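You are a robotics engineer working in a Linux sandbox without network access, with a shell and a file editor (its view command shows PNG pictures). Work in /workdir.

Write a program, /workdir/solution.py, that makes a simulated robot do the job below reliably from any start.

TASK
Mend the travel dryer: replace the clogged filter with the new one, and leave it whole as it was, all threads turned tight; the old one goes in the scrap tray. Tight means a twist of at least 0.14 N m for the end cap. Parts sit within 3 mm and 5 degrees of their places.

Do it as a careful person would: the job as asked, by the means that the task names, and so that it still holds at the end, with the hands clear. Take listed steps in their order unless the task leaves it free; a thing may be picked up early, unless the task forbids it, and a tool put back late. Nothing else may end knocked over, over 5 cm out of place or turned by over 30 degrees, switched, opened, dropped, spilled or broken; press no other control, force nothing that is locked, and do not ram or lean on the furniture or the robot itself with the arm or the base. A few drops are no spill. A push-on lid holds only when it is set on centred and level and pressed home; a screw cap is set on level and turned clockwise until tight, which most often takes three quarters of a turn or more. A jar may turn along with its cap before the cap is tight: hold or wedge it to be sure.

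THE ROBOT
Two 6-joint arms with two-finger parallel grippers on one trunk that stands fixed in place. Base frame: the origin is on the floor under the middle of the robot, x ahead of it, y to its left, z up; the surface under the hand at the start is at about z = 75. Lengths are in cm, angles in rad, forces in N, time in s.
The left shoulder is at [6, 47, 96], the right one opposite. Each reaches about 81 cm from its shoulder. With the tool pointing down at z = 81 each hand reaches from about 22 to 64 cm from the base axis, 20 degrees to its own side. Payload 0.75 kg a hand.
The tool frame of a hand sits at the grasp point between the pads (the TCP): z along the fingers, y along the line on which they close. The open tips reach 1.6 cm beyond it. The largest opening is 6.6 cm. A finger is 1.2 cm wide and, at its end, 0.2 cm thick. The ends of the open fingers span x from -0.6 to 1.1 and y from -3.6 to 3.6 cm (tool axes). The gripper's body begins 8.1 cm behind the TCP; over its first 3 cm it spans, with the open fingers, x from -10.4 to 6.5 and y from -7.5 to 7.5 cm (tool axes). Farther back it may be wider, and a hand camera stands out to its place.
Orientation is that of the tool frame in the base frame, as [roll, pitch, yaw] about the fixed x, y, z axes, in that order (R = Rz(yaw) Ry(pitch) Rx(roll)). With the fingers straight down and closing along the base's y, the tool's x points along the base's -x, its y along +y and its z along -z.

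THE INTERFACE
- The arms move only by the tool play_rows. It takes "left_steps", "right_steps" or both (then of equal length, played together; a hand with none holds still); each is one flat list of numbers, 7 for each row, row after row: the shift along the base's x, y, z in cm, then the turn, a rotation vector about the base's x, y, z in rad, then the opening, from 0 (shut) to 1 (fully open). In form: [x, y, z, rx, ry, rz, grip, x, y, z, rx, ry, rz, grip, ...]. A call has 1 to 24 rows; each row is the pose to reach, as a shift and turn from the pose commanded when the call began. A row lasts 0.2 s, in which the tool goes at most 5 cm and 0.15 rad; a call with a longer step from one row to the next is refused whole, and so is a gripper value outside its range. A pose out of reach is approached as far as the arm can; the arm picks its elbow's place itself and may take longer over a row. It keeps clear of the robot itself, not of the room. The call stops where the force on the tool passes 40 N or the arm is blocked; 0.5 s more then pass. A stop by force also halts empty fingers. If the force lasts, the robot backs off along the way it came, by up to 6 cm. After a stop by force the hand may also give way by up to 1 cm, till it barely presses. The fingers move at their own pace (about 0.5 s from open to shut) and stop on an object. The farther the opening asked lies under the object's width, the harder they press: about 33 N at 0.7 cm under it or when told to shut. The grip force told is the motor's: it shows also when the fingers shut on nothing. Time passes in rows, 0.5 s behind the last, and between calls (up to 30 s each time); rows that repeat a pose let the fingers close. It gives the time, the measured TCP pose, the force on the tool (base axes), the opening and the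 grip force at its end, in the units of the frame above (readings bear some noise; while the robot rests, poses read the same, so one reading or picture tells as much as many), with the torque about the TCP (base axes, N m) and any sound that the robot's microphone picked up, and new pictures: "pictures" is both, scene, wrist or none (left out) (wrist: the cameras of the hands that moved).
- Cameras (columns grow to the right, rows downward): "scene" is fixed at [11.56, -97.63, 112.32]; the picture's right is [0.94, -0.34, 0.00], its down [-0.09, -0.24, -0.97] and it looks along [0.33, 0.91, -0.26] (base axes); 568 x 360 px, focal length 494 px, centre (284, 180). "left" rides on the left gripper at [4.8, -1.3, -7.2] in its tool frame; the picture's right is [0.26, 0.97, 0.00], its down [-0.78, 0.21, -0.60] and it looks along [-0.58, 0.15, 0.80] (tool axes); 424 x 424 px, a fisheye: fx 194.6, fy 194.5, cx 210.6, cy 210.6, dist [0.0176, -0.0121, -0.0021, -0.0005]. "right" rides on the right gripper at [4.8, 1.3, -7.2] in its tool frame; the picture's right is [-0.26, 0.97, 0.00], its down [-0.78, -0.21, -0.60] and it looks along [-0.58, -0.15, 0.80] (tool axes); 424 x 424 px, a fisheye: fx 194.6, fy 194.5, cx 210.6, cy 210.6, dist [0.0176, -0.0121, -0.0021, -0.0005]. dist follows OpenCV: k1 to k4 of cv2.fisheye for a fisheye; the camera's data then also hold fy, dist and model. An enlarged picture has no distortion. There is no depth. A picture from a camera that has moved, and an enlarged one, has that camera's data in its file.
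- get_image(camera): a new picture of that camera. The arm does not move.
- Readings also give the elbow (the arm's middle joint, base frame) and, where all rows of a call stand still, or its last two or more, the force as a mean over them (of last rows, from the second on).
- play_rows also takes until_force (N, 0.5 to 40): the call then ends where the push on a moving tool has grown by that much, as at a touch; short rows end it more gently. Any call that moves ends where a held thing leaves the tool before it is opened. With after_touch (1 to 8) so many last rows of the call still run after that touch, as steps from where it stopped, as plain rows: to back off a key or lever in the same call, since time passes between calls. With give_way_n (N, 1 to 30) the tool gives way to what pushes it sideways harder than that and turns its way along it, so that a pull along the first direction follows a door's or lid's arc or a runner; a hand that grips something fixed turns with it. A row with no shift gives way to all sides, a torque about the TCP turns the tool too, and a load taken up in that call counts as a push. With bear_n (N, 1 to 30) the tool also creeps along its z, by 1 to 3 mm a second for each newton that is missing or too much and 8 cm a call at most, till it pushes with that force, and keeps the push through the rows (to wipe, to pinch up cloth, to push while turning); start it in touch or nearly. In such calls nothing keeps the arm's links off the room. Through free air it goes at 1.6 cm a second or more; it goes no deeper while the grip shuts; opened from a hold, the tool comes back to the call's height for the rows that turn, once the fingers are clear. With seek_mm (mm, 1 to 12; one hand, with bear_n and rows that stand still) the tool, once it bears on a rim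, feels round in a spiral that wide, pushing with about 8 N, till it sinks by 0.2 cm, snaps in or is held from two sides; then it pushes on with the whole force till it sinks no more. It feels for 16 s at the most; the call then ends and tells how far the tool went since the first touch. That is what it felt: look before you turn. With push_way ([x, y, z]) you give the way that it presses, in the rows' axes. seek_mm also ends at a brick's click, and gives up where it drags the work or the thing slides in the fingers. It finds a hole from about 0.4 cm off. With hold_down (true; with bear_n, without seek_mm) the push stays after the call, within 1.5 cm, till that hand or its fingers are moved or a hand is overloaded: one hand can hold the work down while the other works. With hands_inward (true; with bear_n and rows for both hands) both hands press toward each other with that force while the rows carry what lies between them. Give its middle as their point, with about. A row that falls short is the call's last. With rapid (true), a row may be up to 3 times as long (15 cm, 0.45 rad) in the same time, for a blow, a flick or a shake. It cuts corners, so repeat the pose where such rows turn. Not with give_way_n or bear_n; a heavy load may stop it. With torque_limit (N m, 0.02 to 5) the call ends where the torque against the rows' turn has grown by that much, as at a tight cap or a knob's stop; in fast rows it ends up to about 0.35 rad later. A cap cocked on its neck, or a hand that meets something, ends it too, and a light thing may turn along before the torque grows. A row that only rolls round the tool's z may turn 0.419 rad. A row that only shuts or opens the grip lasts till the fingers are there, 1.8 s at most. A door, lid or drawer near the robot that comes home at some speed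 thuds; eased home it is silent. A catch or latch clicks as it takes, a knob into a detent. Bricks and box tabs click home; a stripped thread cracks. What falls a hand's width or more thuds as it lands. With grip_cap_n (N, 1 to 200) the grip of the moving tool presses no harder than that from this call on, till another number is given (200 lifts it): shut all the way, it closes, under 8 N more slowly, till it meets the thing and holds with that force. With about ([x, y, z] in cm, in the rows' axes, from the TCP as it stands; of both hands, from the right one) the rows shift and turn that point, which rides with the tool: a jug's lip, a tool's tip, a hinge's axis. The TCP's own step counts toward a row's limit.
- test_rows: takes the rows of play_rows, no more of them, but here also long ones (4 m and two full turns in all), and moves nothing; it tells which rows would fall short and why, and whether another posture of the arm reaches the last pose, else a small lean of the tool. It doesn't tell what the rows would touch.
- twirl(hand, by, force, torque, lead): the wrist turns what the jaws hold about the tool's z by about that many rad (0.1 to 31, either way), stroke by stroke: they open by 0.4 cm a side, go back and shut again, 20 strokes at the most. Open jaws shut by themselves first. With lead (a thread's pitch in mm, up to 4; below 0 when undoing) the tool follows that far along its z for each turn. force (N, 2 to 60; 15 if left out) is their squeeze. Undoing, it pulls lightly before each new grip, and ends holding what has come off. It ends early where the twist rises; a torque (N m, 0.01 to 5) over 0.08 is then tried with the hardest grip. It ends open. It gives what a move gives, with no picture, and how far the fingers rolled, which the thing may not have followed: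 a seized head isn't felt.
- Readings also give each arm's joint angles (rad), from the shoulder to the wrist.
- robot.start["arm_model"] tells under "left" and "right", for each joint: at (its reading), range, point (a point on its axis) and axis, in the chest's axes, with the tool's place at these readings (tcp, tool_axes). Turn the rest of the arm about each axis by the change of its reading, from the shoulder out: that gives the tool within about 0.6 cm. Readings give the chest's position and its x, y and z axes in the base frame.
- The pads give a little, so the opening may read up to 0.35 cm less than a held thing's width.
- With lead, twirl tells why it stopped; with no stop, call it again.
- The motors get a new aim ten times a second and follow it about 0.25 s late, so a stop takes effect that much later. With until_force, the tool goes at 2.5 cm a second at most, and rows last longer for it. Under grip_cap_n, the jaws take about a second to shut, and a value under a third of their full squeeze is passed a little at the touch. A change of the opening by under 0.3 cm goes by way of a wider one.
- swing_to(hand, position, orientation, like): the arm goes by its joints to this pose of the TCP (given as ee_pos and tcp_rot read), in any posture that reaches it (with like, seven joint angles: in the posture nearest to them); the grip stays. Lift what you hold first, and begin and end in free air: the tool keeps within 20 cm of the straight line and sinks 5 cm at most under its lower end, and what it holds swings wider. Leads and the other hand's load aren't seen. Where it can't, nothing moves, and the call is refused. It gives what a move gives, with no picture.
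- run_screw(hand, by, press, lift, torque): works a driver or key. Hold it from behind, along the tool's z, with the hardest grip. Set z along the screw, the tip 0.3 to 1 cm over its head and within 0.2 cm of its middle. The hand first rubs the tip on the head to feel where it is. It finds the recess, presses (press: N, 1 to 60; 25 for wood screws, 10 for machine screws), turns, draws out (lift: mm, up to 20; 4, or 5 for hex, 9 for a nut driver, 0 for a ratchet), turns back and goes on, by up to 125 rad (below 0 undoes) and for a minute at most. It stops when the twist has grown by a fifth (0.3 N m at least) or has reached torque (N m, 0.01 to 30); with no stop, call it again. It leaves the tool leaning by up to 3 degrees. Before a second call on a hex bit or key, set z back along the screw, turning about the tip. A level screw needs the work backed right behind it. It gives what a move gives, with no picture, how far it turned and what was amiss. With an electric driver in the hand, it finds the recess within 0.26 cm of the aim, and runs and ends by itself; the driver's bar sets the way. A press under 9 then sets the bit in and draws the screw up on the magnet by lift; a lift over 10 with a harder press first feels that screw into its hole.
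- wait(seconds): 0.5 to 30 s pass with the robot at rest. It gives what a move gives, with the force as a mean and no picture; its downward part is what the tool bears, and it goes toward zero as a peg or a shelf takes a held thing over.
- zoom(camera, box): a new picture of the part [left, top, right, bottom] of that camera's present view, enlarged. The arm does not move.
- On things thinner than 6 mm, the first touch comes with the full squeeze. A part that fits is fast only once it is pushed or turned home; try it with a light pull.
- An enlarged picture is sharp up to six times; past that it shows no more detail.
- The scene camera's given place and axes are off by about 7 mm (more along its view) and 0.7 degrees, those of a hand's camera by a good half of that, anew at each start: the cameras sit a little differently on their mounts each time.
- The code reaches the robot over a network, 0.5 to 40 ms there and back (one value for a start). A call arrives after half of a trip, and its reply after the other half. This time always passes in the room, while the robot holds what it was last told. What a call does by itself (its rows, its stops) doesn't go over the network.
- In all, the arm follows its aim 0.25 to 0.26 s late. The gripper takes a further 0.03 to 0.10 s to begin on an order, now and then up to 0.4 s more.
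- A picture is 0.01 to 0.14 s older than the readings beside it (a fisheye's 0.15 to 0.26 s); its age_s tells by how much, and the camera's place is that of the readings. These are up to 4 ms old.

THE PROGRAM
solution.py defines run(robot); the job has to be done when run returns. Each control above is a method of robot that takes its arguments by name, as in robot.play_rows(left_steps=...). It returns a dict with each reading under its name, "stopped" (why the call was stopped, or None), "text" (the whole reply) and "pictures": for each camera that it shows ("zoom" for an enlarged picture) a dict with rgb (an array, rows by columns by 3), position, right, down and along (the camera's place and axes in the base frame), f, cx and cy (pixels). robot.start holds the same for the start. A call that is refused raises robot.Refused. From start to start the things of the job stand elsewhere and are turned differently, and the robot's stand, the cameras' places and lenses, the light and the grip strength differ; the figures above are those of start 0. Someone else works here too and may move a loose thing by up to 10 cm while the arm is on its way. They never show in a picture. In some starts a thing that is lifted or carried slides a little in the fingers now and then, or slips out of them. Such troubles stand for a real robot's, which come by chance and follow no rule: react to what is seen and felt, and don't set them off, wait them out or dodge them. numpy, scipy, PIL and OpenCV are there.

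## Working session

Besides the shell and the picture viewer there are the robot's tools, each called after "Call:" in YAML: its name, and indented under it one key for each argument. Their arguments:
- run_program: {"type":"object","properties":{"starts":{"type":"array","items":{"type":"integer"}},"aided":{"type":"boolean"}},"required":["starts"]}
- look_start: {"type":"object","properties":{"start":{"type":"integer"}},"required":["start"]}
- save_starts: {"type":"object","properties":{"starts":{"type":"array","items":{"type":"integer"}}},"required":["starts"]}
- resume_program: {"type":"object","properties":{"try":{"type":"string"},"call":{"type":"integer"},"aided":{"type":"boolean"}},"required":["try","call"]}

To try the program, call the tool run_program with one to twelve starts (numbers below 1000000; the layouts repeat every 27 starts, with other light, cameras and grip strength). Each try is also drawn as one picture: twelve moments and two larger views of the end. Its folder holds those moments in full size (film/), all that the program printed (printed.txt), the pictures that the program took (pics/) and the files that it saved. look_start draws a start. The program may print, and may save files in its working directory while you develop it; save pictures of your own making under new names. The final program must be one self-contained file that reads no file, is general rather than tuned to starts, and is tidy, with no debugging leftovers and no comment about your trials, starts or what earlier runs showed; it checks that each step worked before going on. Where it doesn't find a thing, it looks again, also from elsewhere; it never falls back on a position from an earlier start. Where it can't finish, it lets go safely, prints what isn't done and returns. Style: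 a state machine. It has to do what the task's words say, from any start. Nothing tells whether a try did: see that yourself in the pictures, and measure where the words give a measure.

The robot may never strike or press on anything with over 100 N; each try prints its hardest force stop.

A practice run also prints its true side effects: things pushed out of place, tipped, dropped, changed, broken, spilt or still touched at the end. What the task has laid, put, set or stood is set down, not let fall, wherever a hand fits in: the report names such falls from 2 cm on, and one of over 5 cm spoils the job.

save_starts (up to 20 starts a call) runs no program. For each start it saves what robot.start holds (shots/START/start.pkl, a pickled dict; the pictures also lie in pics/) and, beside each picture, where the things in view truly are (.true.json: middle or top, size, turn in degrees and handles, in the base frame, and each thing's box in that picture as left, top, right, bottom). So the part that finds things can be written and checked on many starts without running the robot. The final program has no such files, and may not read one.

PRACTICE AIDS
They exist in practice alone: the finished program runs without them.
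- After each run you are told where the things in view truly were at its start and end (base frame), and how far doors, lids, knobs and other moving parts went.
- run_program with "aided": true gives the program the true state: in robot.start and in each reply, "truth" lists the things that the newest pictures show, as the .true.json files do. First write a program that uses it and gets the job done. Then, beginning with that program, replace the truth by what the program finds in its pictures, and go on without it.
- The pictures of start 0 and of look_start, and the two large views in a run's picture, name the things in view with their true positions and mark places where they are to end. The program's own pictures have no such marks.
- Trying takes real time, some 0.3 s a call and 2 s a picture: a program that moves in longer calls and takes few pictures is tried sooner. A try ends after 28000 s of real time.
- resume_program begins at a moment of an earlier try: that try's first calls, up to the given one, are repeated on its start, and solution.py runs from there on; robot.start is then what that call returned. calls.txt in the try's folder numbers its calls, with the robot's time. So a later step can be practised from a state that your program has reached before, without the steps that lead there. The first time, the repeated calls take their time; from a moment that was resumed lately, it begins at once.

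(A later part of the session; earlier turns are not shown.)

```bash
cd /workdir && cat src/c_vision.py
```

```text
class Picture:
    """A picture with its lens and the camera's place and axes in a chosen frame."""

    def __init__(self, data, place=None, axes=None):
        self.data = data
        self.place = np.array(data["position"]) if place is None else place
        self.axes = np.column_stack([data["right"], data["down"], data["along"]]) if axes is None else axes
        self.rgb = np.asarray(data["rgb"], np.float32)
        self.grey = cv2.GaussianBlur(self.rgb.mean(2), (0, 0), 0.8)
        self.focal = np.array([data["f"], data.get("fy", data["f"])])
        self.middle = np.array([data["cx"], data["cy"]]) - 0.5
        self.fisheye = data.get("model") == "fisheye"

    def tinted(self, colour):
        """The same view, bright where it is teal or red and dark elsewhere."""
        red, green, blue = np.moveaxis(cv2.GaussianBlur(self.rgb, (0, 0), 0.8), 2, 0)
        cool = np.maximum(green, blue)
        tint = (np.minimum(green, blue) - red) / (cool + 8) if colour == "teal" else (red - cool) / (red + 8)
        picture = copy.copy(self)
        picture.grey = (40 + 200 * np.clip(tint, 0, 1)).astype(np.float32)
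        return picture

    def bend(self, angle):
        return angle * np.polyval([*self.data["dist"][::-1], 1.0], angle * angle)

    def project(self, points):
        local = (points - self.place) @ self.axes
        if self.fisheye:
            radial = np.hypot(local[..., 0], local[..., 1]) + 1e-9
            scale = self.bend(np.minimum(np.arctan2(radial, local[..., 2]), 1.5)) / radial
        else:
            scale = 1 / np.maximum(local[..., 2], 1e-3)
        return local[..., :2] * scale[..., None] * self.focal + self.middle

    def rays(self, pixels):
        flat = (np.asarray(pixels, float) - self.middle) / self.focal
        if self.fisheye:
            radial = np.linalg.norm(flat, axis=-1, keepdims=True) + 1e-9
            table = np.linspace(0, 1.4, 300)
            flat = flat / radial * np.tan(np.interp(radial, self.bend(table), table))
        return unit(np.concatenate([flat, np.ones_like(flat[..., :1])], -1)) @ self.axes.T

    def on_level(self, pixels, height):
        rays = self.rays(pixels)
        return self.place + rays * (height - self.place[2]) / np.minimum(rays[..., 2:], -0.02)

    def shows(self, pixels, margin=3):
        size = np.array(self.grey.shape[::-1])
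        inside = ((pixels >= margin) & (pixels < size - 1 - margin)).all(-1)
        if self.fisheye:
            inside &= np.linalg.norm(pixels - self.middle, axis=-1) < size[0] / 2 - margin
        return inside

    def sample(self, pixels, layer=None):
        layer = self.grey if layer is None else layer
        grid = np.ascontiguousarray(pixels, np.float32).reshape(-1, pixels.shape[-2], 2)
        values = cv2.remap(layer, grid, None, cv2.INTER_LINEAR, borderMode=cv2.BORDER_REPLICATE)
        return values.reshape(pixels.shape[:-1] + layer.shape[2:])


class Edges:
    """Points on a thing's edges: their direction, their outer side, and whether that side
    is brighter (+1), darker (-1) or either (0)."""

    def __init__(self, points, along, outward, sign, group=0):
        self.points, self.along, self.outward = np.broadcast_arrays(points, along, outward)
        self.sign = np.broadcast_to(sign, len(self.points))
        self.group = np.broadcast_to(group, len(self.points))

    def fields(self):
        return self.points, self.along, self.outward, self.sign, self.group

    @staticmethod
    def joined(parts):
        return Edges(*(np.concatenate(field) for field in zip(*(part.fields() for part in parts))))

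    def only(self, keep):
        return Edges(*(field[keep] for field in self.fields()))

    def placed(self, position, rotation):
        return Edges(position + self.points @ rotation.T, self.along @ rotation.T,
                     self.outward @ rotation.T, self.sign, self.group)

    def seen_in(self, picture):
        """Their pixels, and there the unit normals that point to the outer side."""
        pixels = picture.project(self.points)
        along = unit(picture.project(self.points + 0.01 * self.along) - pixels)
        normals = np.column_stack([along[:, 1], -along[:, 0]])
        outward = picture.project(self.points + 0.01 * self.outward) - pixels
        return pixels, normals * np.where((normals * outward).sum(1) < 0, -1, 1)[:, None]


def contrast(outer, inner, sign):
    step = (outer - inner) / (outer + inner + 30.0)
    return np.where(sign == 0, np.abs(step), step * sign)


def best_shifts(picture, edges, shifts, spacing, count):
    """A few distinct shifts, out of many, that lay the edges best on those in the picture."""
    edges = edges.only(slice(None, None, max(1, len(edges.sign) // 130)))
    pixels, normals = edges.seen_in(picture)
    width = max(1.0, spacing * picture.focal[0] / norm(edges.points.mean(0) - picture.place))
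    layer = cv2.GaussianBlur(picture.grey, (0, 0), 0.45 * width)
    scores = []
    for batch in np.array_split(shifts, 1 + len(shifts) // 2000):
        moved = picture.project(edges.points + batch[:, None])
        steps = contrast(picture.sample(moved + 0.8 * width * normals, layer),
                         picture.sample(moved - 0.8 * width * normals, layer), edges.sign)
        scores.append((np.tanh(steps / 0.05) * picture.shows(moved)).mean(1))
    scores, sight = np.concatenate(scores), unit(edges.points.mean(0) - picture.place)
    for _ in range(count):
        best = shifts[scores.argmax()]
        yield best
        way = shifts - best
        scores[np.linalg.norm(way - 0.8 * np.outer(way @ sight, sight), axis=1) < 1.2 * spacing] = -1


def find_steps(picture, pixels, normals, sign, reach):
    """Along each normal: the distance to the clearest edge within reach, and its contrast."""
    span = np.arange(-reach - 1.5, reach + 1.51, 0.5)
    profile = picture.sample(pixels[:, None] + span[:, None] * normals[:, None])
    slope = profile[:, 4:] - profile[:, :-4]
    slope = np.where(sign[:, None] == 0, np.abs(slope), slope * sign[:, None])
    span, rows = span[2:-2], np.arange(len(pixels))
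    peak = (slope[:, 1:-1] >= slope[:, :-2]) & (slope[:, 1:-1] > slope[:, 2:])
    merit = np.where(peak, slope[:, 1:-1] * (1 - 0.5 * (span[1:-1] / reach) ** 2), 0)
    best = merit.argmax(1) + 1
    before, top, after = (slope[rows, best + k] for k in (-1, 0, 1))
    offset = span[best] + 0.25 * np.clip((before - after) / np.minimum(before - 2 * top + after, -1e-6), -2, 2)
    strength = np.where(merit.max(1) > 0, top / (2 * profile[rows, best + 2] + 30.0), 0)
    return offset, strength * picture.shows(pixels)


class Fit:
    """A pose fitted to a picture's edges, with the share of them that agree."""

    def __init__(self, position, rotation, share=0.0, shares=(), merit=0.0):
        self.position, self.rotation = position, rotation
        self.share, self.shares, self.merit = share, dict(shares), merit

    @property
    def axis(self):
        return self.rotation[:, 2]

    @property
    def lean(self):
        return degrees_between(self.axis, UP)


def fit_edges(picture, edges_at, start, turned, shift, reach, trust):
    """Refines a pose, beginning at a shift from it. edges_at(position, rotation) gives the edges in
    sight; trust is how far the pose may be off: three lengths and three angles about its own axes."""
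    position, rotation = start + shift, turned
    scale = picture.focal[0] / norm(position - picture.place)
    prior = 1 / np.asarray(trust, float) ** 2
    for shrink in (1, 0.8, 0.6, 0.4, 0.3, 0, 0):
        span = max(2.0, round(reach * scale * shrink))
        edges = edges_at(position, rotation)
        if len(edges.sign) < 12:
            return Fit(position, rotation)
        pixels, normals = edges.seen_in(picture)
        offset, strength = find_steps(picture, pixels, normals, edges.sign, span)
        arms = edges.points - position
        motions = [*turned.T[:, None], *(np.cross(axis, arms) for axis in turned.T)]
        jacobian = np.column_stack([((picture.project(edges.points + 1e-3 * motion) - pixels) * normals).sum(1)
                                    for motion in motions]) / 1e-3
        drift = np.r_[(position - start) @ turned, turn_vector(rotation @ turned.T) @ turned]
        step = np.zeros(6)
        for softness in (0.6, 0.3, 0.2, 0.2):
            miss = offset - jacobian @ step
            weight = np.clip(strength / 0.06, 0, 1) ** 2 / (1 + (miss / (softness * span)) ** 2) ** 2 / 0.5 ** 2
            hessian = jacobian.T @ (jacobian * weight[:, None]) + np.diag(prior)
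            step = np.linalg.solve(hessian, jacobian.T @ (weight * offset) - prior * drift)
        position, rotation = position + turned @ step[:3], turn(turned @ step[3:]) @ rotation
    miss = offset - jacobian @ step
    agree = (np.abs(miss) < 0.9) & (strength > 0.015)
    shares = {int(group): float(agree[edges.group == group].mean()) for group in np.unique(edges.group)}
    merit = np.mean(np.tanh(strength / 0.06) / (1 + (miss / 0.7) ** 2))
    return Fit(position, rotation, float(agree.mean()), shares, float(merit))


def shift_grid(picture, position, across, deep, spacing):
    """Shifts that fill a cylinder about the line of sight."""
    sight = turn(swing(UP, position - picture.place))
    ticks = np.arange(-math.ceil(across / spacing), math.ceil(across / spacing) + 1) * spacing
    depths = np.arange(-math.ceil(deep / spacing / 3), math.ceil(deep / spacing / 3) + 1) * spacing * 3
    grid = np.stack(np.meshgrid(ticks, ticks, depths), -1).reshape(-1, 3)
    return grid[np.hypot(grid[:, 0], grid[:, 1]) <= across + spacing / 2] @ sight.T


def rim(radius, depth, sign, group=0, count=72):
    """A circle about a round part's axis, so far under its top."""
    angles = (np.arange(count) + 0.37) * 2 * math.pi / count
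    outward = np.column_stack([np.cos(angles), np.sin(angles), np.zeros(count)])
    return Edges(radius * outward - depth * UP, np.cross(UP, outward), outward, sign, group)


def hull_seen(picture, corners):
    """A frame that looks at a convex body, and the corners on its outline in their order."""
    sight = turn(swing(UP, corners.mean(0) - picture.place))
    local = (corners - picture.place) @ sight
    flat = (local[:, :2] / np.maximum(local[:, 2:], 0.2)).astype(np.float32)
    order = cv2.convexHull(flat, returnPoints=False)[:, 0]
    return sight, corners[order], flat[order]


def outline(picture, corners, sign, group=0, count=90):
    """Edges spread evenly along the outline of the convex body with these corners."""
    _, first, flat = hull_seen(picture, corners)
    sides = np.roll(first, -1, 0) - first
    ends = np.r_[0, np.cumsum(np.linalg.norm(np.roll(flat, -1, 0) - flat, axis=1))]
    way = np.interp((np.arange(count) + 0.5) / count * ends[-1], ends, np.arange(len(ends)))
    side = way.astype(int)
    points = first[side] + sides[side] * (way - side)[:, None]
    return Edges(points, unit(sides[side]), unit(points - corners.mean(0)), sign, group)


def overlaps(picture, points, corners, margin=0.004):
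    """Which points appear within the outline of the convex body with these corners."""
    sight, _, flat = hull_seen(picture, corners)
    local = (points - picture.place) @ sight
    sides = unit(np.roll(flat, -1, 0) - flat)
    to = (local[:, :2] / np.maximum(local[:, 2:], 1e-3))[:, None] - flat
    return (sides[:, 0] * to[..., 1] - sides[:, 1] * to[..., 0] > -margin).all(1)


def turned_shape(profile, count=60):
    """Corners of a round body with these radii at these depths under its top."""
    return np.vstack([rim(radius, depth, 0, count=count).points for radius, depth in profile])


def level_grid(middle, extent, per_cm):
    ticks = np.arange(-round(extent * per_cm), round(extent * per_cm) + 1) / per_cm
    return np.stack(np.meshgrid(ticks + middle[0], ticks + middle[1], [middle[2]]), -1)[:, :, 0]


def find_circles(picture, middle, extent, radius, count=4):
    """Middles of the clearest level circles of this radius near a point, with their clearness."""
    per_cm = min(12.0, 0.8 * picture.focal[0] / (picture.place[2] - middle[2]))
    grid = level_grid(middle, extent + radius + 0.5, per_cm)
    pixels = picture.project(grid)
    blur = max(0.1, 0.4 * picture.focal[0] / norm(middle - picture.place) / per_cm)
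    flat = np.log(picture.sample(pixels, cv2.GaussianBlur(picture.grey, (0, 0), blur)) + 15)
    slope = (cv2.Sobel(flat, -1, 1, 0) + 1j * cv2.Sobel(flat, -1, 0, 1)) * picture.shows(pixels) / 8
    grain = slope ** 2 / (np.abs(slope) ** 2 + 0.012 ** 2)
    ticks = np.arange(-int(1.2 * radius * per_cm) - 2, int(1.2 * radius * per_cm) + 3)
    spokes = ticks[None, :] + 1j * ticks[:, None] + 1e-6
    scores = []
    for size in (0.94, 1.0, 1.06):
        ring = np.exp(-0.5 * ((np.abs(spokes) - size * radius * per_cm) / 0.7) ** 2)
        kernel = ring / ring.sum() * (spokes / np.abs(spokes)) ** 2
        scores.append(sum(cv2.filter2D(np.float32(part(grain)), -1, np.float32(part(kernel)),
                                       borderType=cv2.BORDER_CONSTANT) for part in (np.real, np.imag)))
    score = np.max(scores, 0) * (np.linalg.norm(grid - middle, axis=-1) <= extent)
    found = []
    for _ in range(count):
        best = np.unravel_index(score.argmax(), score.shape)
        found.append((grid[best], float(score[best])))
        score[np.linalg.norm(grid - grid[best], axis=-1) < 0.6 * radius] = -1
    return found
```

```bash
cd /workdir && cat src/d_things.py src/e_eye.py
```

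```text
def facing(picture, edges, least):
    """The edges whose outer side is turned toward the camera."""
    return edges.only((unit(picture.place - edges.points) * edges.outward).sum(1) > least)


def uncovered(picture, edges, *bodies):
    for corners in bodies:
        edges = edges.only(~overlaps(picture, edges.points, corners))
    return edges


class Thing:
    """Something to be seen. Its corners and edges are given about its own origin and axes.
    It counts as seen where the share `sure` of its edges is found. Edges that a first fit
    has missed are sought again within each of its `reaches`."""

    sure = 0.5
    reaches = ()
    colour = None
    corners = None

    def corners_at(self, position, rotation=LEVEL):
        return position + self.corners @ rotation.T

    def edges(self, picture, position, rotation):
        raise NotImplementedError


class Part(Thing):
    """A round part, with its origin in the middle of its top.

    seat: how far its top lies over the dryer's neck when it is in place.
    entry: how far its foot is over the neck where its close fit begins.
    bite: how far the fingertips reach down its side.
    aim: how well the fingers must be centred on it.  circle: the radius of its clearest rim.
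    """

    aim, entry, sure = 0.2, 0.0, 0.6

    def __init__(self, name, radius, height, chamfer, seat, bite):
        self.name, self.radius, self.circle, self.height = name, radius, radius - chamfer / 2, height
        self.seat, self.bite = seat, bite
        self.corners = turned_shape([(radius - chamfer, 0), (radius, chamfer), (radius, height)])


class Filter(Part):
    """A pleated drum between two discs; the foot of one that stands in the neck is hidden."""

    TOP = turned_shape([(1.98, 0), (2.1, 0.12), (2.1, 0.4)])

    def __init__(self, name, steps=(0.12, 2.6, 2.88)):
        super().__init__(name, 2.1, 3.0, 0.12, seat=1.6, bite=1.25)
        self.steps = Edges.joined([rim(2.1, depth, 0, 2 + group, 96) for group, depth in enumerate(steps)])

    def edges(self, picture, position, rotation):
        return Edges.joined([outline(picture, position + self.TOP @ rotation.T, 0),
                             facing(picture, rim(1.98, 0, 0, 1, 30).placed(position, rotation), -0.3),
                             facing(picture, self.steps.placed(position, rotation), 0.05)])


class Cage(Part):
    entry = 1.6

    def __init__(self):
        super().__init__("mesh cage", 2.4, 1.9, 0.1, seat=1.9, bite=1.45)

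    def edges(self, picture, position, rotation):
        return Edges.joined([outline(picture, self.corners_at(position, rotation), 0),
                             facing(picture, rim(2.3, 0, 0, 1).placed(position, rotation), -0.3),
                             facing(picture, rim(2.4, 0.11, 0, 2).placed(position, rotation), 0.05)])


class Cap(Part):
    aim = 0.13
    SLOTS = Edges.joined([rim(radius + side * 0.105, 0, side, count=60)
                          for radius in (0.814, 1.267, 1.72, 2.174) for side in (-1, 1)])

    def __init__(self):
        super().__init__("end cap", 2.95, 3.4, 0.25, seat=2.4, bite=2.4)

    def edges(self, picture, position, rotation):
        return self.SLOTS.placed(position, rotation)


class Bore(Thing):
    """The mouth of the empty neck."""

    name, circle, seat = "empty neck", 2.17, 0.0
    corners = turned_shape([(3.0, 0)])

    def edges(self, picture, position, rotation):
        return rim(self.circle, 0, 1).placed(position, rotation)


class Collar(Thing):
    """The line under the neck at which the teal body begins."""

    name, colour = "dryer's neck", "teal"
    corners = turned_shape([(3.2, 0), (3.2, 4)], 24)

    def __init__(self, count):
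        self.count = count

    def edges(self, picture, position, rotation):
        arc = facing(picture, rim(3.03, 1.4, 1, 2, self.count).placed(position, rotation), 0.03)
        return Edges(arc.points, arc.along, -rotation[:, 2], arc.sign, arc.group)


def handle_shape(depth):
    angles = np.linspace(0, 2 * math.pi, 32, endpoint=False)
    section = np.column_stack([np.cos(angles), np.sin(angles)])
    section /= (np.abs(section) ** 2.6).sum(1, keepdims=True) ** (1 / 2.6)
    return np.vstack([np.column_stack([np.full(32, out), section * size - [0, depth]])
                      for out, size in ((2.6, [1.46, 1.9]), (13.1, [1.53, 1.86]), (13.6, [1.03, 1.36]))])


class Dryer(Thing):
    """The teal body, with its origin on top of the neck and its x along the handle."""

    name, colour, height, sure = "dryer", "teal", 16.8, 0.45
    reaches = (2.5, 1.5, 0.6)
    HANDLE_DEPTH = 4.75
    HANDLE = handle_shape(HANDLE_DEPTH)
    BARREL = turned_shape([(2.97, 1.45), (3.1, 3.0), (3.1, 6.5), (2.8, 9.0), (2.5, 11.8)], 40)
    TOP = turned_shape([(2.95, -2.4), (3.0, 1.45)], 24)
    corners = np.vstack([HANDLE, BARREL])

    def edges(self, picture, position, rotation):
        handle, barrel, top = (position + body @ rotation.T for body in (self.HANDLE, self.BARREL, self.TOP))
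        return Edges.joined([uncovered(picture, outline(picture, handle, -1, 0, 70), barrel, top),
                             uncovered(picture, outline(picture, barrel, -1, 1, 70), handle, top),
                             uncovered(picture, Collar(40).edges(picture, position, rotation), handle)])

    def guesses(self, picture, count=3):
        """The places and turns that lay its body best on what is teal in the picture."""
        teal = cv2.GaussianBlur(np.float32(picture.tinted("teal").grey > 85), (0, 0), 1.5)
        places = level_grid([34, 5, TABLE + self.height], 32, 1.0).reshape(-1, 3)
        places = places[(places[:, 0] > 15) & (places[:, 0] < 52)]
        toward = unit((picture.place - places) * [1, 1, 0])

        def teal_at(*points):
            pixels = picture.project(np.stack(points, 1))
            return (picture.sample(pixels, teal) * picture.shows(pixels)).sum(1)

        barrel = teal_at(*(places + 2.2 * toward - depth * UP for depth in (3, 6, 9))) - 2 * teal_at(places)
        places, barrel = places[barrel > -0.5], barrel[barrel > -0.5]
        yaws = np.radians(np.arange(0, 360, 8))
        inside = np.array([[out, 0, -self.HANDLE_DEPTH] for out in (4.3, 8.5, 10, 11.5, 12.7)])
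        outside = np.array([[out, side, -self.HANDLE_DEPTH]
                            for out, side in ((9, 3.2), (9, -3.2), (12, 3.2), (12, -3.2), (15.5, 0))])
        scores = np.column_stack([barrel + teal_at(*(places + point for point in inside @ turn(UP * yaw).T))
                                  - teal_at(*(places + point for point in outside @ turn(UP * yaw).T)) for yaw in yaws])
        for _ in range(count):
            place, yaw = np.unravel_index(scores.argmax(), scores.shape)
            if scores[place, yaw] > 3.5:
                yield places[place], yaws[yaw]
            scores[np.linalg.norm(places - places[place], axis=1) < 4] = 0


class Tray(Thing):
    """The red tray, with its origin in the middle of its floor and its x along its length."""

    name, colour, height = "scrap tray", "red", 0.4
    corners = np.vstack([rim(1.2, depth, 0, count=24).points + [x * (5.3 - inset), y * (3.8 - inset), 0]
                         for x in (-1, 1) for y in (-1, 1) for depth, inset in ((-2.4, 0), (0.4, 0.4))])

    def edges(self, picture, position, rotation):
        return outline(picture, self.corners_at(position, rotation), -1)

    def guesses(self, picture):
        """The poses of red patches of its size."""
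        grid = level_grid([35, -18, TABLE + 1.8], 32, 4)
        pixels = picture.project(grid)
        red = (picture.sample(pixels, picture.tinted("red").grey) > 110) & picture.shows(pixels) & (grid[..., 0] < 62)
        count, labels = cv2.connectedComponents(np.uint8(red))
        for label in range(1, count):
            middle, (length, width), angle = cv2.minAreaRect(np.float32(grid[labels == label][:, :2]))
            if 70 < length * width < 260:
                yield at_height(middle, TABLE + self.height), turn(UP * math.radians(angle + 90 * (width > length)))


CAP, CAGE, OLD_FILTER, NEW_FILTER = Cap(), Cage(), Filter("clogged filter"), Filter("new filter")
SEATED_FILTER = Filter("filter in the neck", steps=(0.12,))
BORE, COLLAR, DRYER, TRAY = Bore(), Collar(180), Dryer(), Tray()


def measure(picture, thing, position, rotation, across, trust, covers=(), deep=None):
    """Fits a thing that lies within `across` of a pose, and within `deep` along the line of
    sight; `covers` are bodies that may hide it."""
    picture = picture.tinted(thing.colour) if thing.colour else picture

    def edges_at(position, rotation):
        edges = uncovered(picture, thing.edges(picture, position, rotation), *covers)
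        return edges.only(picture.shows(picture.project(edges.points)))

    spacing = max(0.06, across / 9)
    edges, best = edges_at(position, rotation), Fit(position, rotation)
    if len(edges.sign) < 12:
        return best
    shifts = shift_grid(picture, position, across, across if deep is None else deep, spacing)
    for tried, shift in enumerate(best_shifts(picture, edges, shifts, spacing, 16)):
        fit = fit_edges(picture, edges_at, position, rotation, shift, max(0.15, 1.5 * spacing), trust)
        best = max(best, fit, key=lambda fit: fit.merit)
        if tried >= 3 and best.share > 0.75:
            break
    for reach in thing.reaches:
        fit = fit_edges(picture, edges_at, best.position, best.rotation, np.zeros(3), reach, trust)
        best = max(best, fit, key=lambda fit: fit.merit)
    return best


def finger_edges(opening):
    """The straight edges of both fingers' outlines, in the tool frame."""
    lines = (([-2.347, 0.576, -4.0], [-0.273, 0.002, 1.779], 16, [0, -1, 0]),
             ([-0.19, 0.002, 1.782], [0.42, 0.005, 1.806], 6, [0, -1, 0]),
             ([0.784, 0.366, 1.4], [1.312, 1.481, -1.2], 14, [0, 1, 1]))
    parts = []
    for side in (1, -1):
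        for first, last, count, outward in lines:
            first, last, mirror = np.array(first), np.array(last), np.array([1, side, 1])
            points = first + (last - first) * np.linspace(0.05, 0.95, count)[:, None] + [0, opening / 2, 0]
            parts.append(Edges(points * mirror, unit(last - first) * mirror, outward * mirror, 1, len(parts)))
    return Edges.joined(parts)


def finger_shapes(opening):
    """Corners of both fingers, in the tool frame."""
    sections = ((1.8, -0.3, 0.45, 0.0, 0.25), (1.4, -0.45, 0.8, 0.0, 0.4), (-4.0, -2.4, 1.8, 0.0, 2.7))
    corners = np.array([[x, y + opening / 2, z] for z, *xs, inner, outer in sections for x in xs for y in (inner, outer)])
    return [corners, corners * [1, -1, 1]]


class Eye:
    """A hand's camera. Its pictures are placed in the base frame by the arm's readings."""

    def __init__(self, link, arm):
        self.link, self.arm = link, arm
        self.lens = Picture(link.robot.start["pictures"][arm.side])
        self.place = (self.lens.place - arm.position) @ arm.rotation
        self.axes = turn(turn_vector(arm.rotation.T @ self.lens.axes))

    def placed(self, data):
        rotation = self.arm.rotation
        return Picture(data, self.arm.position + rotation @ self.place, rotation @ self.axes)

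    def look(self):
        return self.placed(self.link.call("get_image", camera=self.arm.side)["pictures"][self.arm.side])

    def look_at(self, points, margin=8):
        """The most detailed picture that holds these points."""
        pixels = self.placed(self.lens.data).project(np.asarray(points))
        low, high = pixels.min(0), pixels.max(0)
        half = min(140, max(36, (high - low).max() / 2 + margin))
        middle = np.clip((low + high) / 2, half, np.array(self.lens.grey.shape[::-1]) - half)
        box = [int(value) for value in (*(middle - half), *(middle + half))]
        data = self.link.call("zoom", camera=self.arm.side, box=box)["pictures"]["zoom"]
        return self.placed(data) if data["f"] > self.lens.focal[0] else self.look()

    def calibrate(self):
        """Corrects the camera's place on the hand by where the fingers appear."""
        position, rotation = self.arm.position, self.arm.rotation
        fingers = finger_edges(self.arm.opening)
        edges = fingers.placed(position, rotation)
        picture = self.look_at(edges.points, 22)
        shift, = best_shifts(picture, edges, shift_grid(picture, position, 1.0, 1.8, 0.1), 0.1, 1)
        fit = fit_edges(picture, fingers.placed, position, rotation, shift, 0.15, [0.5] * 3 + [0.006] * 3)
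        if fit.share < 0.8 or min(fit.shares.values()) < 0.4:
            return False
        self.place = (picture.place - fit.position) @ fit.rotation
        self.axes = fit.rotation.T @ picture.axes
        return True
```

```bash
cd /workdir && cat src/f_hand.py src/g_bench.py
```

```text
class Hand(Arm):
    """An arm with its camera and the part that it holds. The two arms' readings disagree by a
    centimetre or more, so each hand keeps its own idea of where the dryer's neck is."""

    SQUEEZE = 24
    BALLS = np.array([[0, 3.6, 0.9, 0.8], [-0.3, 4.2, -1.8, 1.5], [-0.5, 4.8, -5.3, 2.2], [0, 5.3, -9.8, 2.3],
                      [0, 1.8, -9.8, 2.5], [-8.2, 0.8, -10.2, 2.2], [-4.5, 0, -11.5, 2.0], [4.8, 1.3, -8.2, 1.7],
                      [0, 0, -14.5, 3.0], [0, 0, -19.0, 3.5]])
    BALLS = np.vstack([BALLS, BALLS * [1, -1, 1, 1]])

    def __init__(self, link, side):
        super().__init__(link, side)
        self.eye = Eye(link, self)
        self.outward = np.array([0.0, math.copysign(1.0, self.shoulder[1]), 0.0])
        self.rest_position = np.array([30.0, 0.0, 107.0]) + 32 * self.outward
        self.load, self.load_position, self.load_rotation = None, None, None
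        self.neck = None

    def play(self, rows, **options):
        reply = super().play(rows, **options)
        if self.load and self.opening < 2 * self.load.radius - 1.0:
            part, self.load = self.load, None
            raise Trouble(f"the {part.name} slipped out of the {self.side} hand")
        return reply

    def balls(self, position, rotation):
        """Middles and radii of balls that fill the hand and its load at this pose."""
        balls = self.BALLS
        if self.load:
            middle = self.load_position - self.load_rotation[:, 2] * self.load.height / 2
            balls = np.vstack([balls, [*middle, self.load.radius]])
        return position + balls[:, :3] @ rotation.T, balls[:, 3]

    def load_pose(self):
        return self.position + self.rotation @ self.load_position, self.rotation @ self.load_rotation

    def load_foot(self):
        top, rotation = self.load_pose()
        return top - self.load.height * rotation[:, 2]

    def covers(self):
        """The bodies that stand in the camera's way."""
        bodies = [self.position + corners @ self.rotation.T for corners in finger_shapes(self.opening)]
        return bodies + [self.load.corners_at(*self.load_pose())] if self.load else bodies

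    @property
    def camera(self):
        return self.position + self.rotation @ self.eye.place

    def picture_of(self, corners, across):
        return self.eye.look_at(corners, 4 + across * self.eye.lens.focal[0] / norm(corners.mean(0) - self.camera))

    def see(self, thing, position, across=0.6, tilt=0.04, deep=None, rotation=LEVEL):
        """The pose of a round thing that stands about where it is expected; None if it doesn't."""
        picture = self.picture_of(thing.corners_at(position, rotation), across)
        fit = measure(picture, thing, position, rotation, across, (1, 1, 1, tilt, tilt, 1e-4), self.covers(), deep)
        return fit if fit.share > thing.sure else None

    def see_dryer(self, neck, yaw, across):
        """The pose of the dryer near this one; None if it isn't there."""
        picture, fits = self.picture_of(DRYER.corners_at(neck, turn(UP * yaw)), across), []
        for by in (0, -0.15, 0.15, -0.33, 0.33):
            fit = measure(picture, DRYER, neck + 5 * (heading(yaw) - heading(yaw + by)), turn(UP * (yaw + by)),
                          across, (1.5, 1.5, 1.5, 0.05, 0.05, 0.15), self.covers())
            handle, barrel, collar = (fit.shares.get(group, 0) for group in range(3))
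            if fit.share > DRYER.sure and handle > 0.4 and barrel + collar > 0.6:
                fits.append(fit)
            if len(fits) >= 2:
                break
        return max(fits, key=lambda fit: fit.merit, default=None)

    def see_circle(self, thing, middle, lean=12):
        """Looks closely whether a circle at a thing's level is that thing, leaning by no more
        than so many degrees; returns its pose if so."""
        deep = 0.5 + 0.05 * norm(middle - self.camera)
        fit = self.see(thing, middle, 0.45, 0.08, deep)
        return fit if fit and fit.lean < lean and abs(fit.position[2] - middle[2]) < deep else None

    def find(self, thing, position, extent, picture=None, lean=12):
        """The pose of a round thing within `extent` of a point; None if it isn't there."""
        for middle, clearness in find_circles(picture or self.eye.look(), position, extent, thing.circle, 3):
            fit = clearness > 0.25 and self.see_circle(thing, middle, lean)
            if fit:
                return fit
        return None

    def level_by(self, fit, gain=1.0):
        """Corrects the hand's rotation by a thing that is upright, and returns the thing's position."""
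        change = turn(gain * swing(fit.axis, UP))
        self.correction = change @ self.correction
        return self.position + change @ (fit.position - self.position)

    def upright(self):
        """The nearest rotation with the fingers straight down."""
        return turn(swing(-self.rotation[:, 2], UP)) @ self.rotation

    @staticmethod
    def grip_position(part, top, rotation):
        """Where the TCP goes for the fingertips to reach down the part's sides by its bite."""
        down = -rotation[2, 2]
        along = 1.75 - (part.bite / 2 - 0.45 * math.sqrt(max(0.0, 1 - down ** 2))) / down
        return top - UP * part.bite / 2 - along * rotation[:, 2]

    def close_in(self, part, top, rotation):
        """Lowers the open fingers round a part, looking again at each step; returns its top."""
        for height in (part.bite + 0.9, 0.0):
            for _ in range(3):
                aim = self.grip_position(part, top, rotation) + height * UP
                self.move(aim, rotation, 0.12, pace=0.5 if height == 0 else 1.5, tries=1)
                fit = self.see(part, top)
                if not fit:
                    raise Trouble(f"the {part.name} is not under the {self.side} hand")
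                top = self.level_by(fit, 0.6 if height else 0.0)
                miss = self.grip_position(part, top, rotation) + height * UP - self.position
                if norm(miss[:2]) < part.aim + 0.03 * height and abs(miss[2]) < (0.7 if height else 0.2):
                    break
        return top

    def clasp(self, part, top, rotation=LEVEL):
        """Shuts the fingers on a part and notes how it lies in them."""
        self.set_opening(0, grip_cap_n=self.SQUEEZE)
        if abs(self.opening - 2 * part.radius + 0.17) > 0.3:
            raise Trouble(f"the {self.side} hand did not get hold of the {part.name}")
        self.load = part
        self.load_position = (top - self.position) @ self.rotation * [1, 0, 1]
        self.load_rotation = self.rotation.T @ rotation

    def check_load(self, picture=None, showing=None):
        """Looks how the part lies in the fingers now: it may have slid or tipped between them."""
        part, (position, rotation), fits = showing or self.load, self.load_pose(), []
        picture = picture or self.picture_of(part.corners_at(position, rotation), 1.2)
        for tip, across in ((0, 0.5), (0, 1.4), (0.25, 1.2), (-0.25, 1.2)):
            fits.append(measure(picture, part, position, turn(tip * self.rotation[:, 1]) @ rotation, across,
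                                (1, 1, 1, 0.15, 0.15, 1e-4), self.covers()[:2]))
            if fits[-1].share > 0.75:
                break
        fit = max(fits, key=lambda fit: fit.merit)
        if fit.share < part.sure:
            return False
        self.load_position = (fit.position - self.position) @ self.rotation
        self.load_rotation = self.rotation.T @ fit.rotation
        return True

    def load_is_home(self):
        """Whether the load is down in its place on the dryer."""
        top = self.load_pose()[0]
        return apart(top, self.neck) < 1.0 and top[2] - self.neck[2] < self.load.seat + 0.85

    def pose_for_load(self, foot, rotation):
        """The tool's pose, near this rotation, at which its load stands upright on a point."""
        rotation = turn(swing(rotation @ self.load_rotation[:, 2], UP)) @ rotation
        return foot + self.load.height * UP - rotation @ self.load_position, rotation

    def bear_down(self, force, rows=10):
        return self.stand(rows, bear_n=force, push_way=[0, 0, -1])

    def let_go(self):
        """Opens the fingers and lifts them clear of what they held."""
        part, self.load = self.load, None
        self.set_opening(2 * part.radius + 1.8)
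        self.glide(self.position + (part.bite + 1.2) * UP, self.rotation, pace=0.8)
        self.grip = 1.0


class Bench:
    """Both hands and what is known of the things on the table: ways, views and searches."""

    def __init__(self, robot):
        self.link = Link(robot)
        self.left, self.right = Hand(self.link, "left"), Hand(self.link, "right")
        self.handle_yaw, self.tray = None, None
        self.neck_height, self.level_at_neck = TABLE + DRYER.height, LEVEL
        self.on_table = {}

    def obstacles(self, hand, but=None):
        """Balls that fill what this hand must keep clear of."""
        other = self.right if hand is self.left else self.left
        balls = [np.column_stack(other.balls(other.position, other.rotation))]
        if hand.neck is not None:
            balls += [[*hand.neck - depth * UP, 3.2] for depth in (0.3, 3, 6, 9, 12)]
            balls += [[*hand.neck - 19 * UP, 6.3]]
            balls += [[*hand.neck - 4.5 * UP + out * heading(self.handle_yaw), 2.1] for out in (5, 7.5, 10, 12.3)]
        balls += [[*top - UP * part.height / 2, part.radius + 0.3]
                  for part, top in self.on_table.items() if part is not but]
        return np.vstack(balls)

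    def clearance(self, hand, poses, but=None):
        obstacles, least = self.obstacles(hand, but), math.inf
        for pose in poses:
            middles, radii = hand.balls(*pose)
            gaps = np.linalg.norm(middles[:, None] - obstacles[:, :3], axis=-1) - radii[:, None] - obstacles[:, 3]
            least = min(least, gaps.min())
        return least

    def travel(self, hand, position, rotation):
        """Goes to a pose by the lowest way that is clear."""
        start, goal = (hand.position, hand.rotation), (position, hand.eased(position, rotation))
        needed = min(3.0, self.clearance(hand, [start, goal]) - 0.3)
        for height in (0, 86, 92, 97, 101, 105, 109):
            way = [(at_height(place, height), hand.eased(at_height(place, height), turned))
                   for place, turned in (start, goal) if place[2] < height] + [goal]
            poses = [(a + part * (b - a), turn(part * turn_vector(after @ before.T)) @ before)
                     for (a, before), (b, after) in zip([start] + way, way) for part in np.linspace(0, 1, 16)]
            if self.clearance(hand, poses) > needed:
                break
        for pose in way:
            hand.move(*pose, within=1.0)

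    def rest(self, hand):
        self.travel(hand, hand.rest_position, TOOL_DOWN)

    def calibrate(self, hand):
        """Calibrates a camera, trying its fingers against several backgrounds."""
        for yaw, lean, out in ((0, 0.7, 0), (0, 1.0, 0), (-0.4, 0.85, 3), (0.4, 0.85, 3), (0, 0.5, 5)):
            hand.move([32 + out, 0, 110] + 21 * hand.outward, pointing(yaw, lean), 1.5)
            if hand.eye.calibrate():
                return
        raise Trouble(f"the {hand.side} camera does not make out its fingers")

    def views(self, hand, target):
        """Takes the hand to one place after another from which it sees the table round a point."""
        for x, out, z in ((-1, 9, 109), (9, 14, 108), (-1, -3, 110), (4, 24, 108), (12, 4, 104)):
            position = [np.clip(target[0] + x, 28, 44), 0, z] + np.clip(hand.outward @ target + out, 4, 55) * hand.outward
            self.travel(hand, position, TOOL_DOWN)
            yield hand.eye.look()

    def find_dryer(self):
        hand = self.left
        for picture in self.views(hand, [31, 9, TABLE] if hand.neck is None else hand.neck):
            for guess in DRYER.guesses(picture):
                fit = hand.see_dryer(*guess, 2.2)
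                if fit and abs(fit.position[2] - TABLE - DRYER.height) < 2.5:
                    hand.neck = self.right.neck = at_height(fit.position, TABLE + DRYER.height)
                    self.handle_yaw = bearing(fit.rotation[:, 0])
                    return
        raise Trouble("the dryer is not to be seen standing on the table")

    def note_neck(self, neck):
        """Keeps the neck's height and the left hand's lean over it, for use when no part shows them."""
        self.left.neck, self.neck_height, self.level_at_neck = neck, neck[2], self.left.correction

    def topmost(self):
        """What is uppermost on the dryer, and its pose."""
        hand = self.left
        hand.correction, hand.neck = self.level_at_neck, at_height(hand.neck, self.neck_height)
        things = [thing for thing in (CAP, CAGE, BORE, SEATED_FILTER) if thing not in self.on_table]
        for offset, raised in (([-1, 0, 7.5], 0), ([0, 3, 7.5], 0), ([-1, 0, 9], 1.5), ([0, 3, 10], 3.0)):
            self.travel(hand, hand.neck + offset, TOOL_DOWN)
            picture, found, best = hand.eye.look(), None, Fit(hand.neck, LEVEL)
            for thing in things:
                if best.share < 0.8 and not (raised and thing is BORE):
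                    fit = hand.find(thing, hand.neck + (thing.seat + raised) * UP, 3.0, picture, lean=30)
                    found, best = (thing, fit) if fit and fit.share > best.share else (found, best)
            if found:
                hand.neck = at_height(best.position, self.neck_height)
                return found, best
        raise Trouble("the top of the dryer is not to be made out")

    def find_tray(self):
        hand = self.right
        for picture in self.views(hand, [35, -18, TABLE] if self.tray is None else self.tray):
            if self.see_tray(picture):
                return
        raise Trouble("the scrap tray is not to be seen")

    def see_tray(self, picture):
        for guess in TRAY.guesses(picture):
            fit = measure(picture, TRAY, *guess, 1.2, (1.5, 1.5, 1.0, 0.02, 0.02, 0.15), self.right.covers())
            if fit.share > TRAY.sure:
                self.tray = fit.position
                return True
        return False

    def spot_part(self, hand, picture, part):
        """Looks for a part that stands on the table in this picture."""
        others = [top for other, top in self.on_table.items() if other is not part]
        area = [34, 0, TABLE + part.height] + 16 * hand.outward
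        for middle, clearness in find_circles(picture, area, 34, part.circle, 6):
            if clearness > 0.45 and 18 < middle[0] < 58 and apart(middle, hand.neck) > 7:
                fit = hand.see_circle(part, middle)
                if fit and all(apart(fit.position, top) > 3 for top in others):
                    self.on_table[part] = at_height(fit.position, middle[2])
                    return True
        return False

    def find_part(self, hand, part):
        for picture in self.views(hand, self.on_table.get(part, hand.neck + 14 * hand.outward)):
            if self.spot_part(hand, picture, part):
                return
        raise Trouble(f"the {part.name} is not to be seen standing on the table")

    def free_spot(self):
        """The handiest place on the bare mat to the left of the dryer."""
        hand, ground = self.left, at_height(self.left.neck, TABLE)
        self.travel(hand, np.array([44.0, min(ground[1] + 19, 38.0), 102.0]), TOOL_DOWN)
        picture, grid = hand.eye.look(), level_grid([34, ground[1] + 18, TABLE], 24, 2)
        pixels = picture.project(grid)
        colours = picture.sample(pixels, cv2.GaussianBlur(picture.rgb, (0, 0), 1.0))
        grey = colours.mean(-1)
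        mat = np.median(grey[np.linalg.norm(grid - ground - [2, 14, 0], axis=-1) < 9])
        strange = (grey > 1.7 * mat + 10) | (grey < 0.4 * mat) | (np.ptp(colours, axis=-1) > 0.3 * grey + 8)
        clutter = cv2.blur(np.float32(strange | ~picture.shows(pixels)), (21, 21), borderType=cv2.BORDER_REPLICATE)
        cost = 60 * clutter + 0.2 * np.linalg.norm(grid - ground - [0, 17, 0], axis=-1)
        too_near = [27.5 - grid[..., 0], grid[..., 0] - 41, ground[1] + 8 - grid[..., 1]]
        for place, distance in [(ground, 14.0)] + [(top, 9.5) for top in self.on_table.values()]:
            too_near.append(distance - np.linalg.norm(grid[..., :2] - place[:2], axis=-1))
        cost += 2 * np.maximum(0, too_near).sum(0)
        return grid.reshape(-1, 3)[cost.argmin()]

    def grip_rotation(self, hand, part, top):
        """The most upright grip on a part that is within reach and clear of other things, and its clearance."""
        choices = []
        for lean in (0.0, 0.35, 0.55, 0.7, 0.85):
            for swivel in np.radians(np.arange(-84, 85, 12)):
                yaw = bearing(top - hand.shoulder) + swivel
                rotation = pointing(yaw, lean)
                poses = [(hand.grip_position(part, top, rotation) + height * UP, rotation) for height in (0, 3, 6)]
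                if hand.stretch(*poses[1]) < hand.WRIST_REACH + 0.5:
                    room = min(2.0, self.clearance(hand, poses, part))
                    cost = 3 * lean + 0.4 * abs(swivel if lean else yaw) + (hand.strain(*poses[0]) if lean else 0)
                    choices.append((room - cost, yaw, lean, room))
        if not choices:
            raise Trouble(f"the {part.name} is out of the {hand.side} hand's reach")
        _, yaw, lean, room = max(choices)
        return pointing(yaw, lean), room

    def setting_rotation(self, hand, foot):
        """The rotation for standing the load on a point that keeps the hand clear of other things."""
        choices = []
        for swivel in np.radians(np.arange(-84, 85, 12)):
            yaw = bearing(foot - hand.shoulder) + swivel
            rotation = turn(UP * (yaw - bearing(-hand.rotation[:, 0]))) @ hand.rotation
            poses = [hand.pose_for_load(foot + height * UP, rotation) for height in (0, 3, 6)]
            cost = 0.4 * abs(swivel) + max(hand.strain(*pose) for pose in poses)
            choices.append((min(3.0, self.clearance(hand, poses)) - cost, yaw, rotation))
        return max(choices)[2]
```

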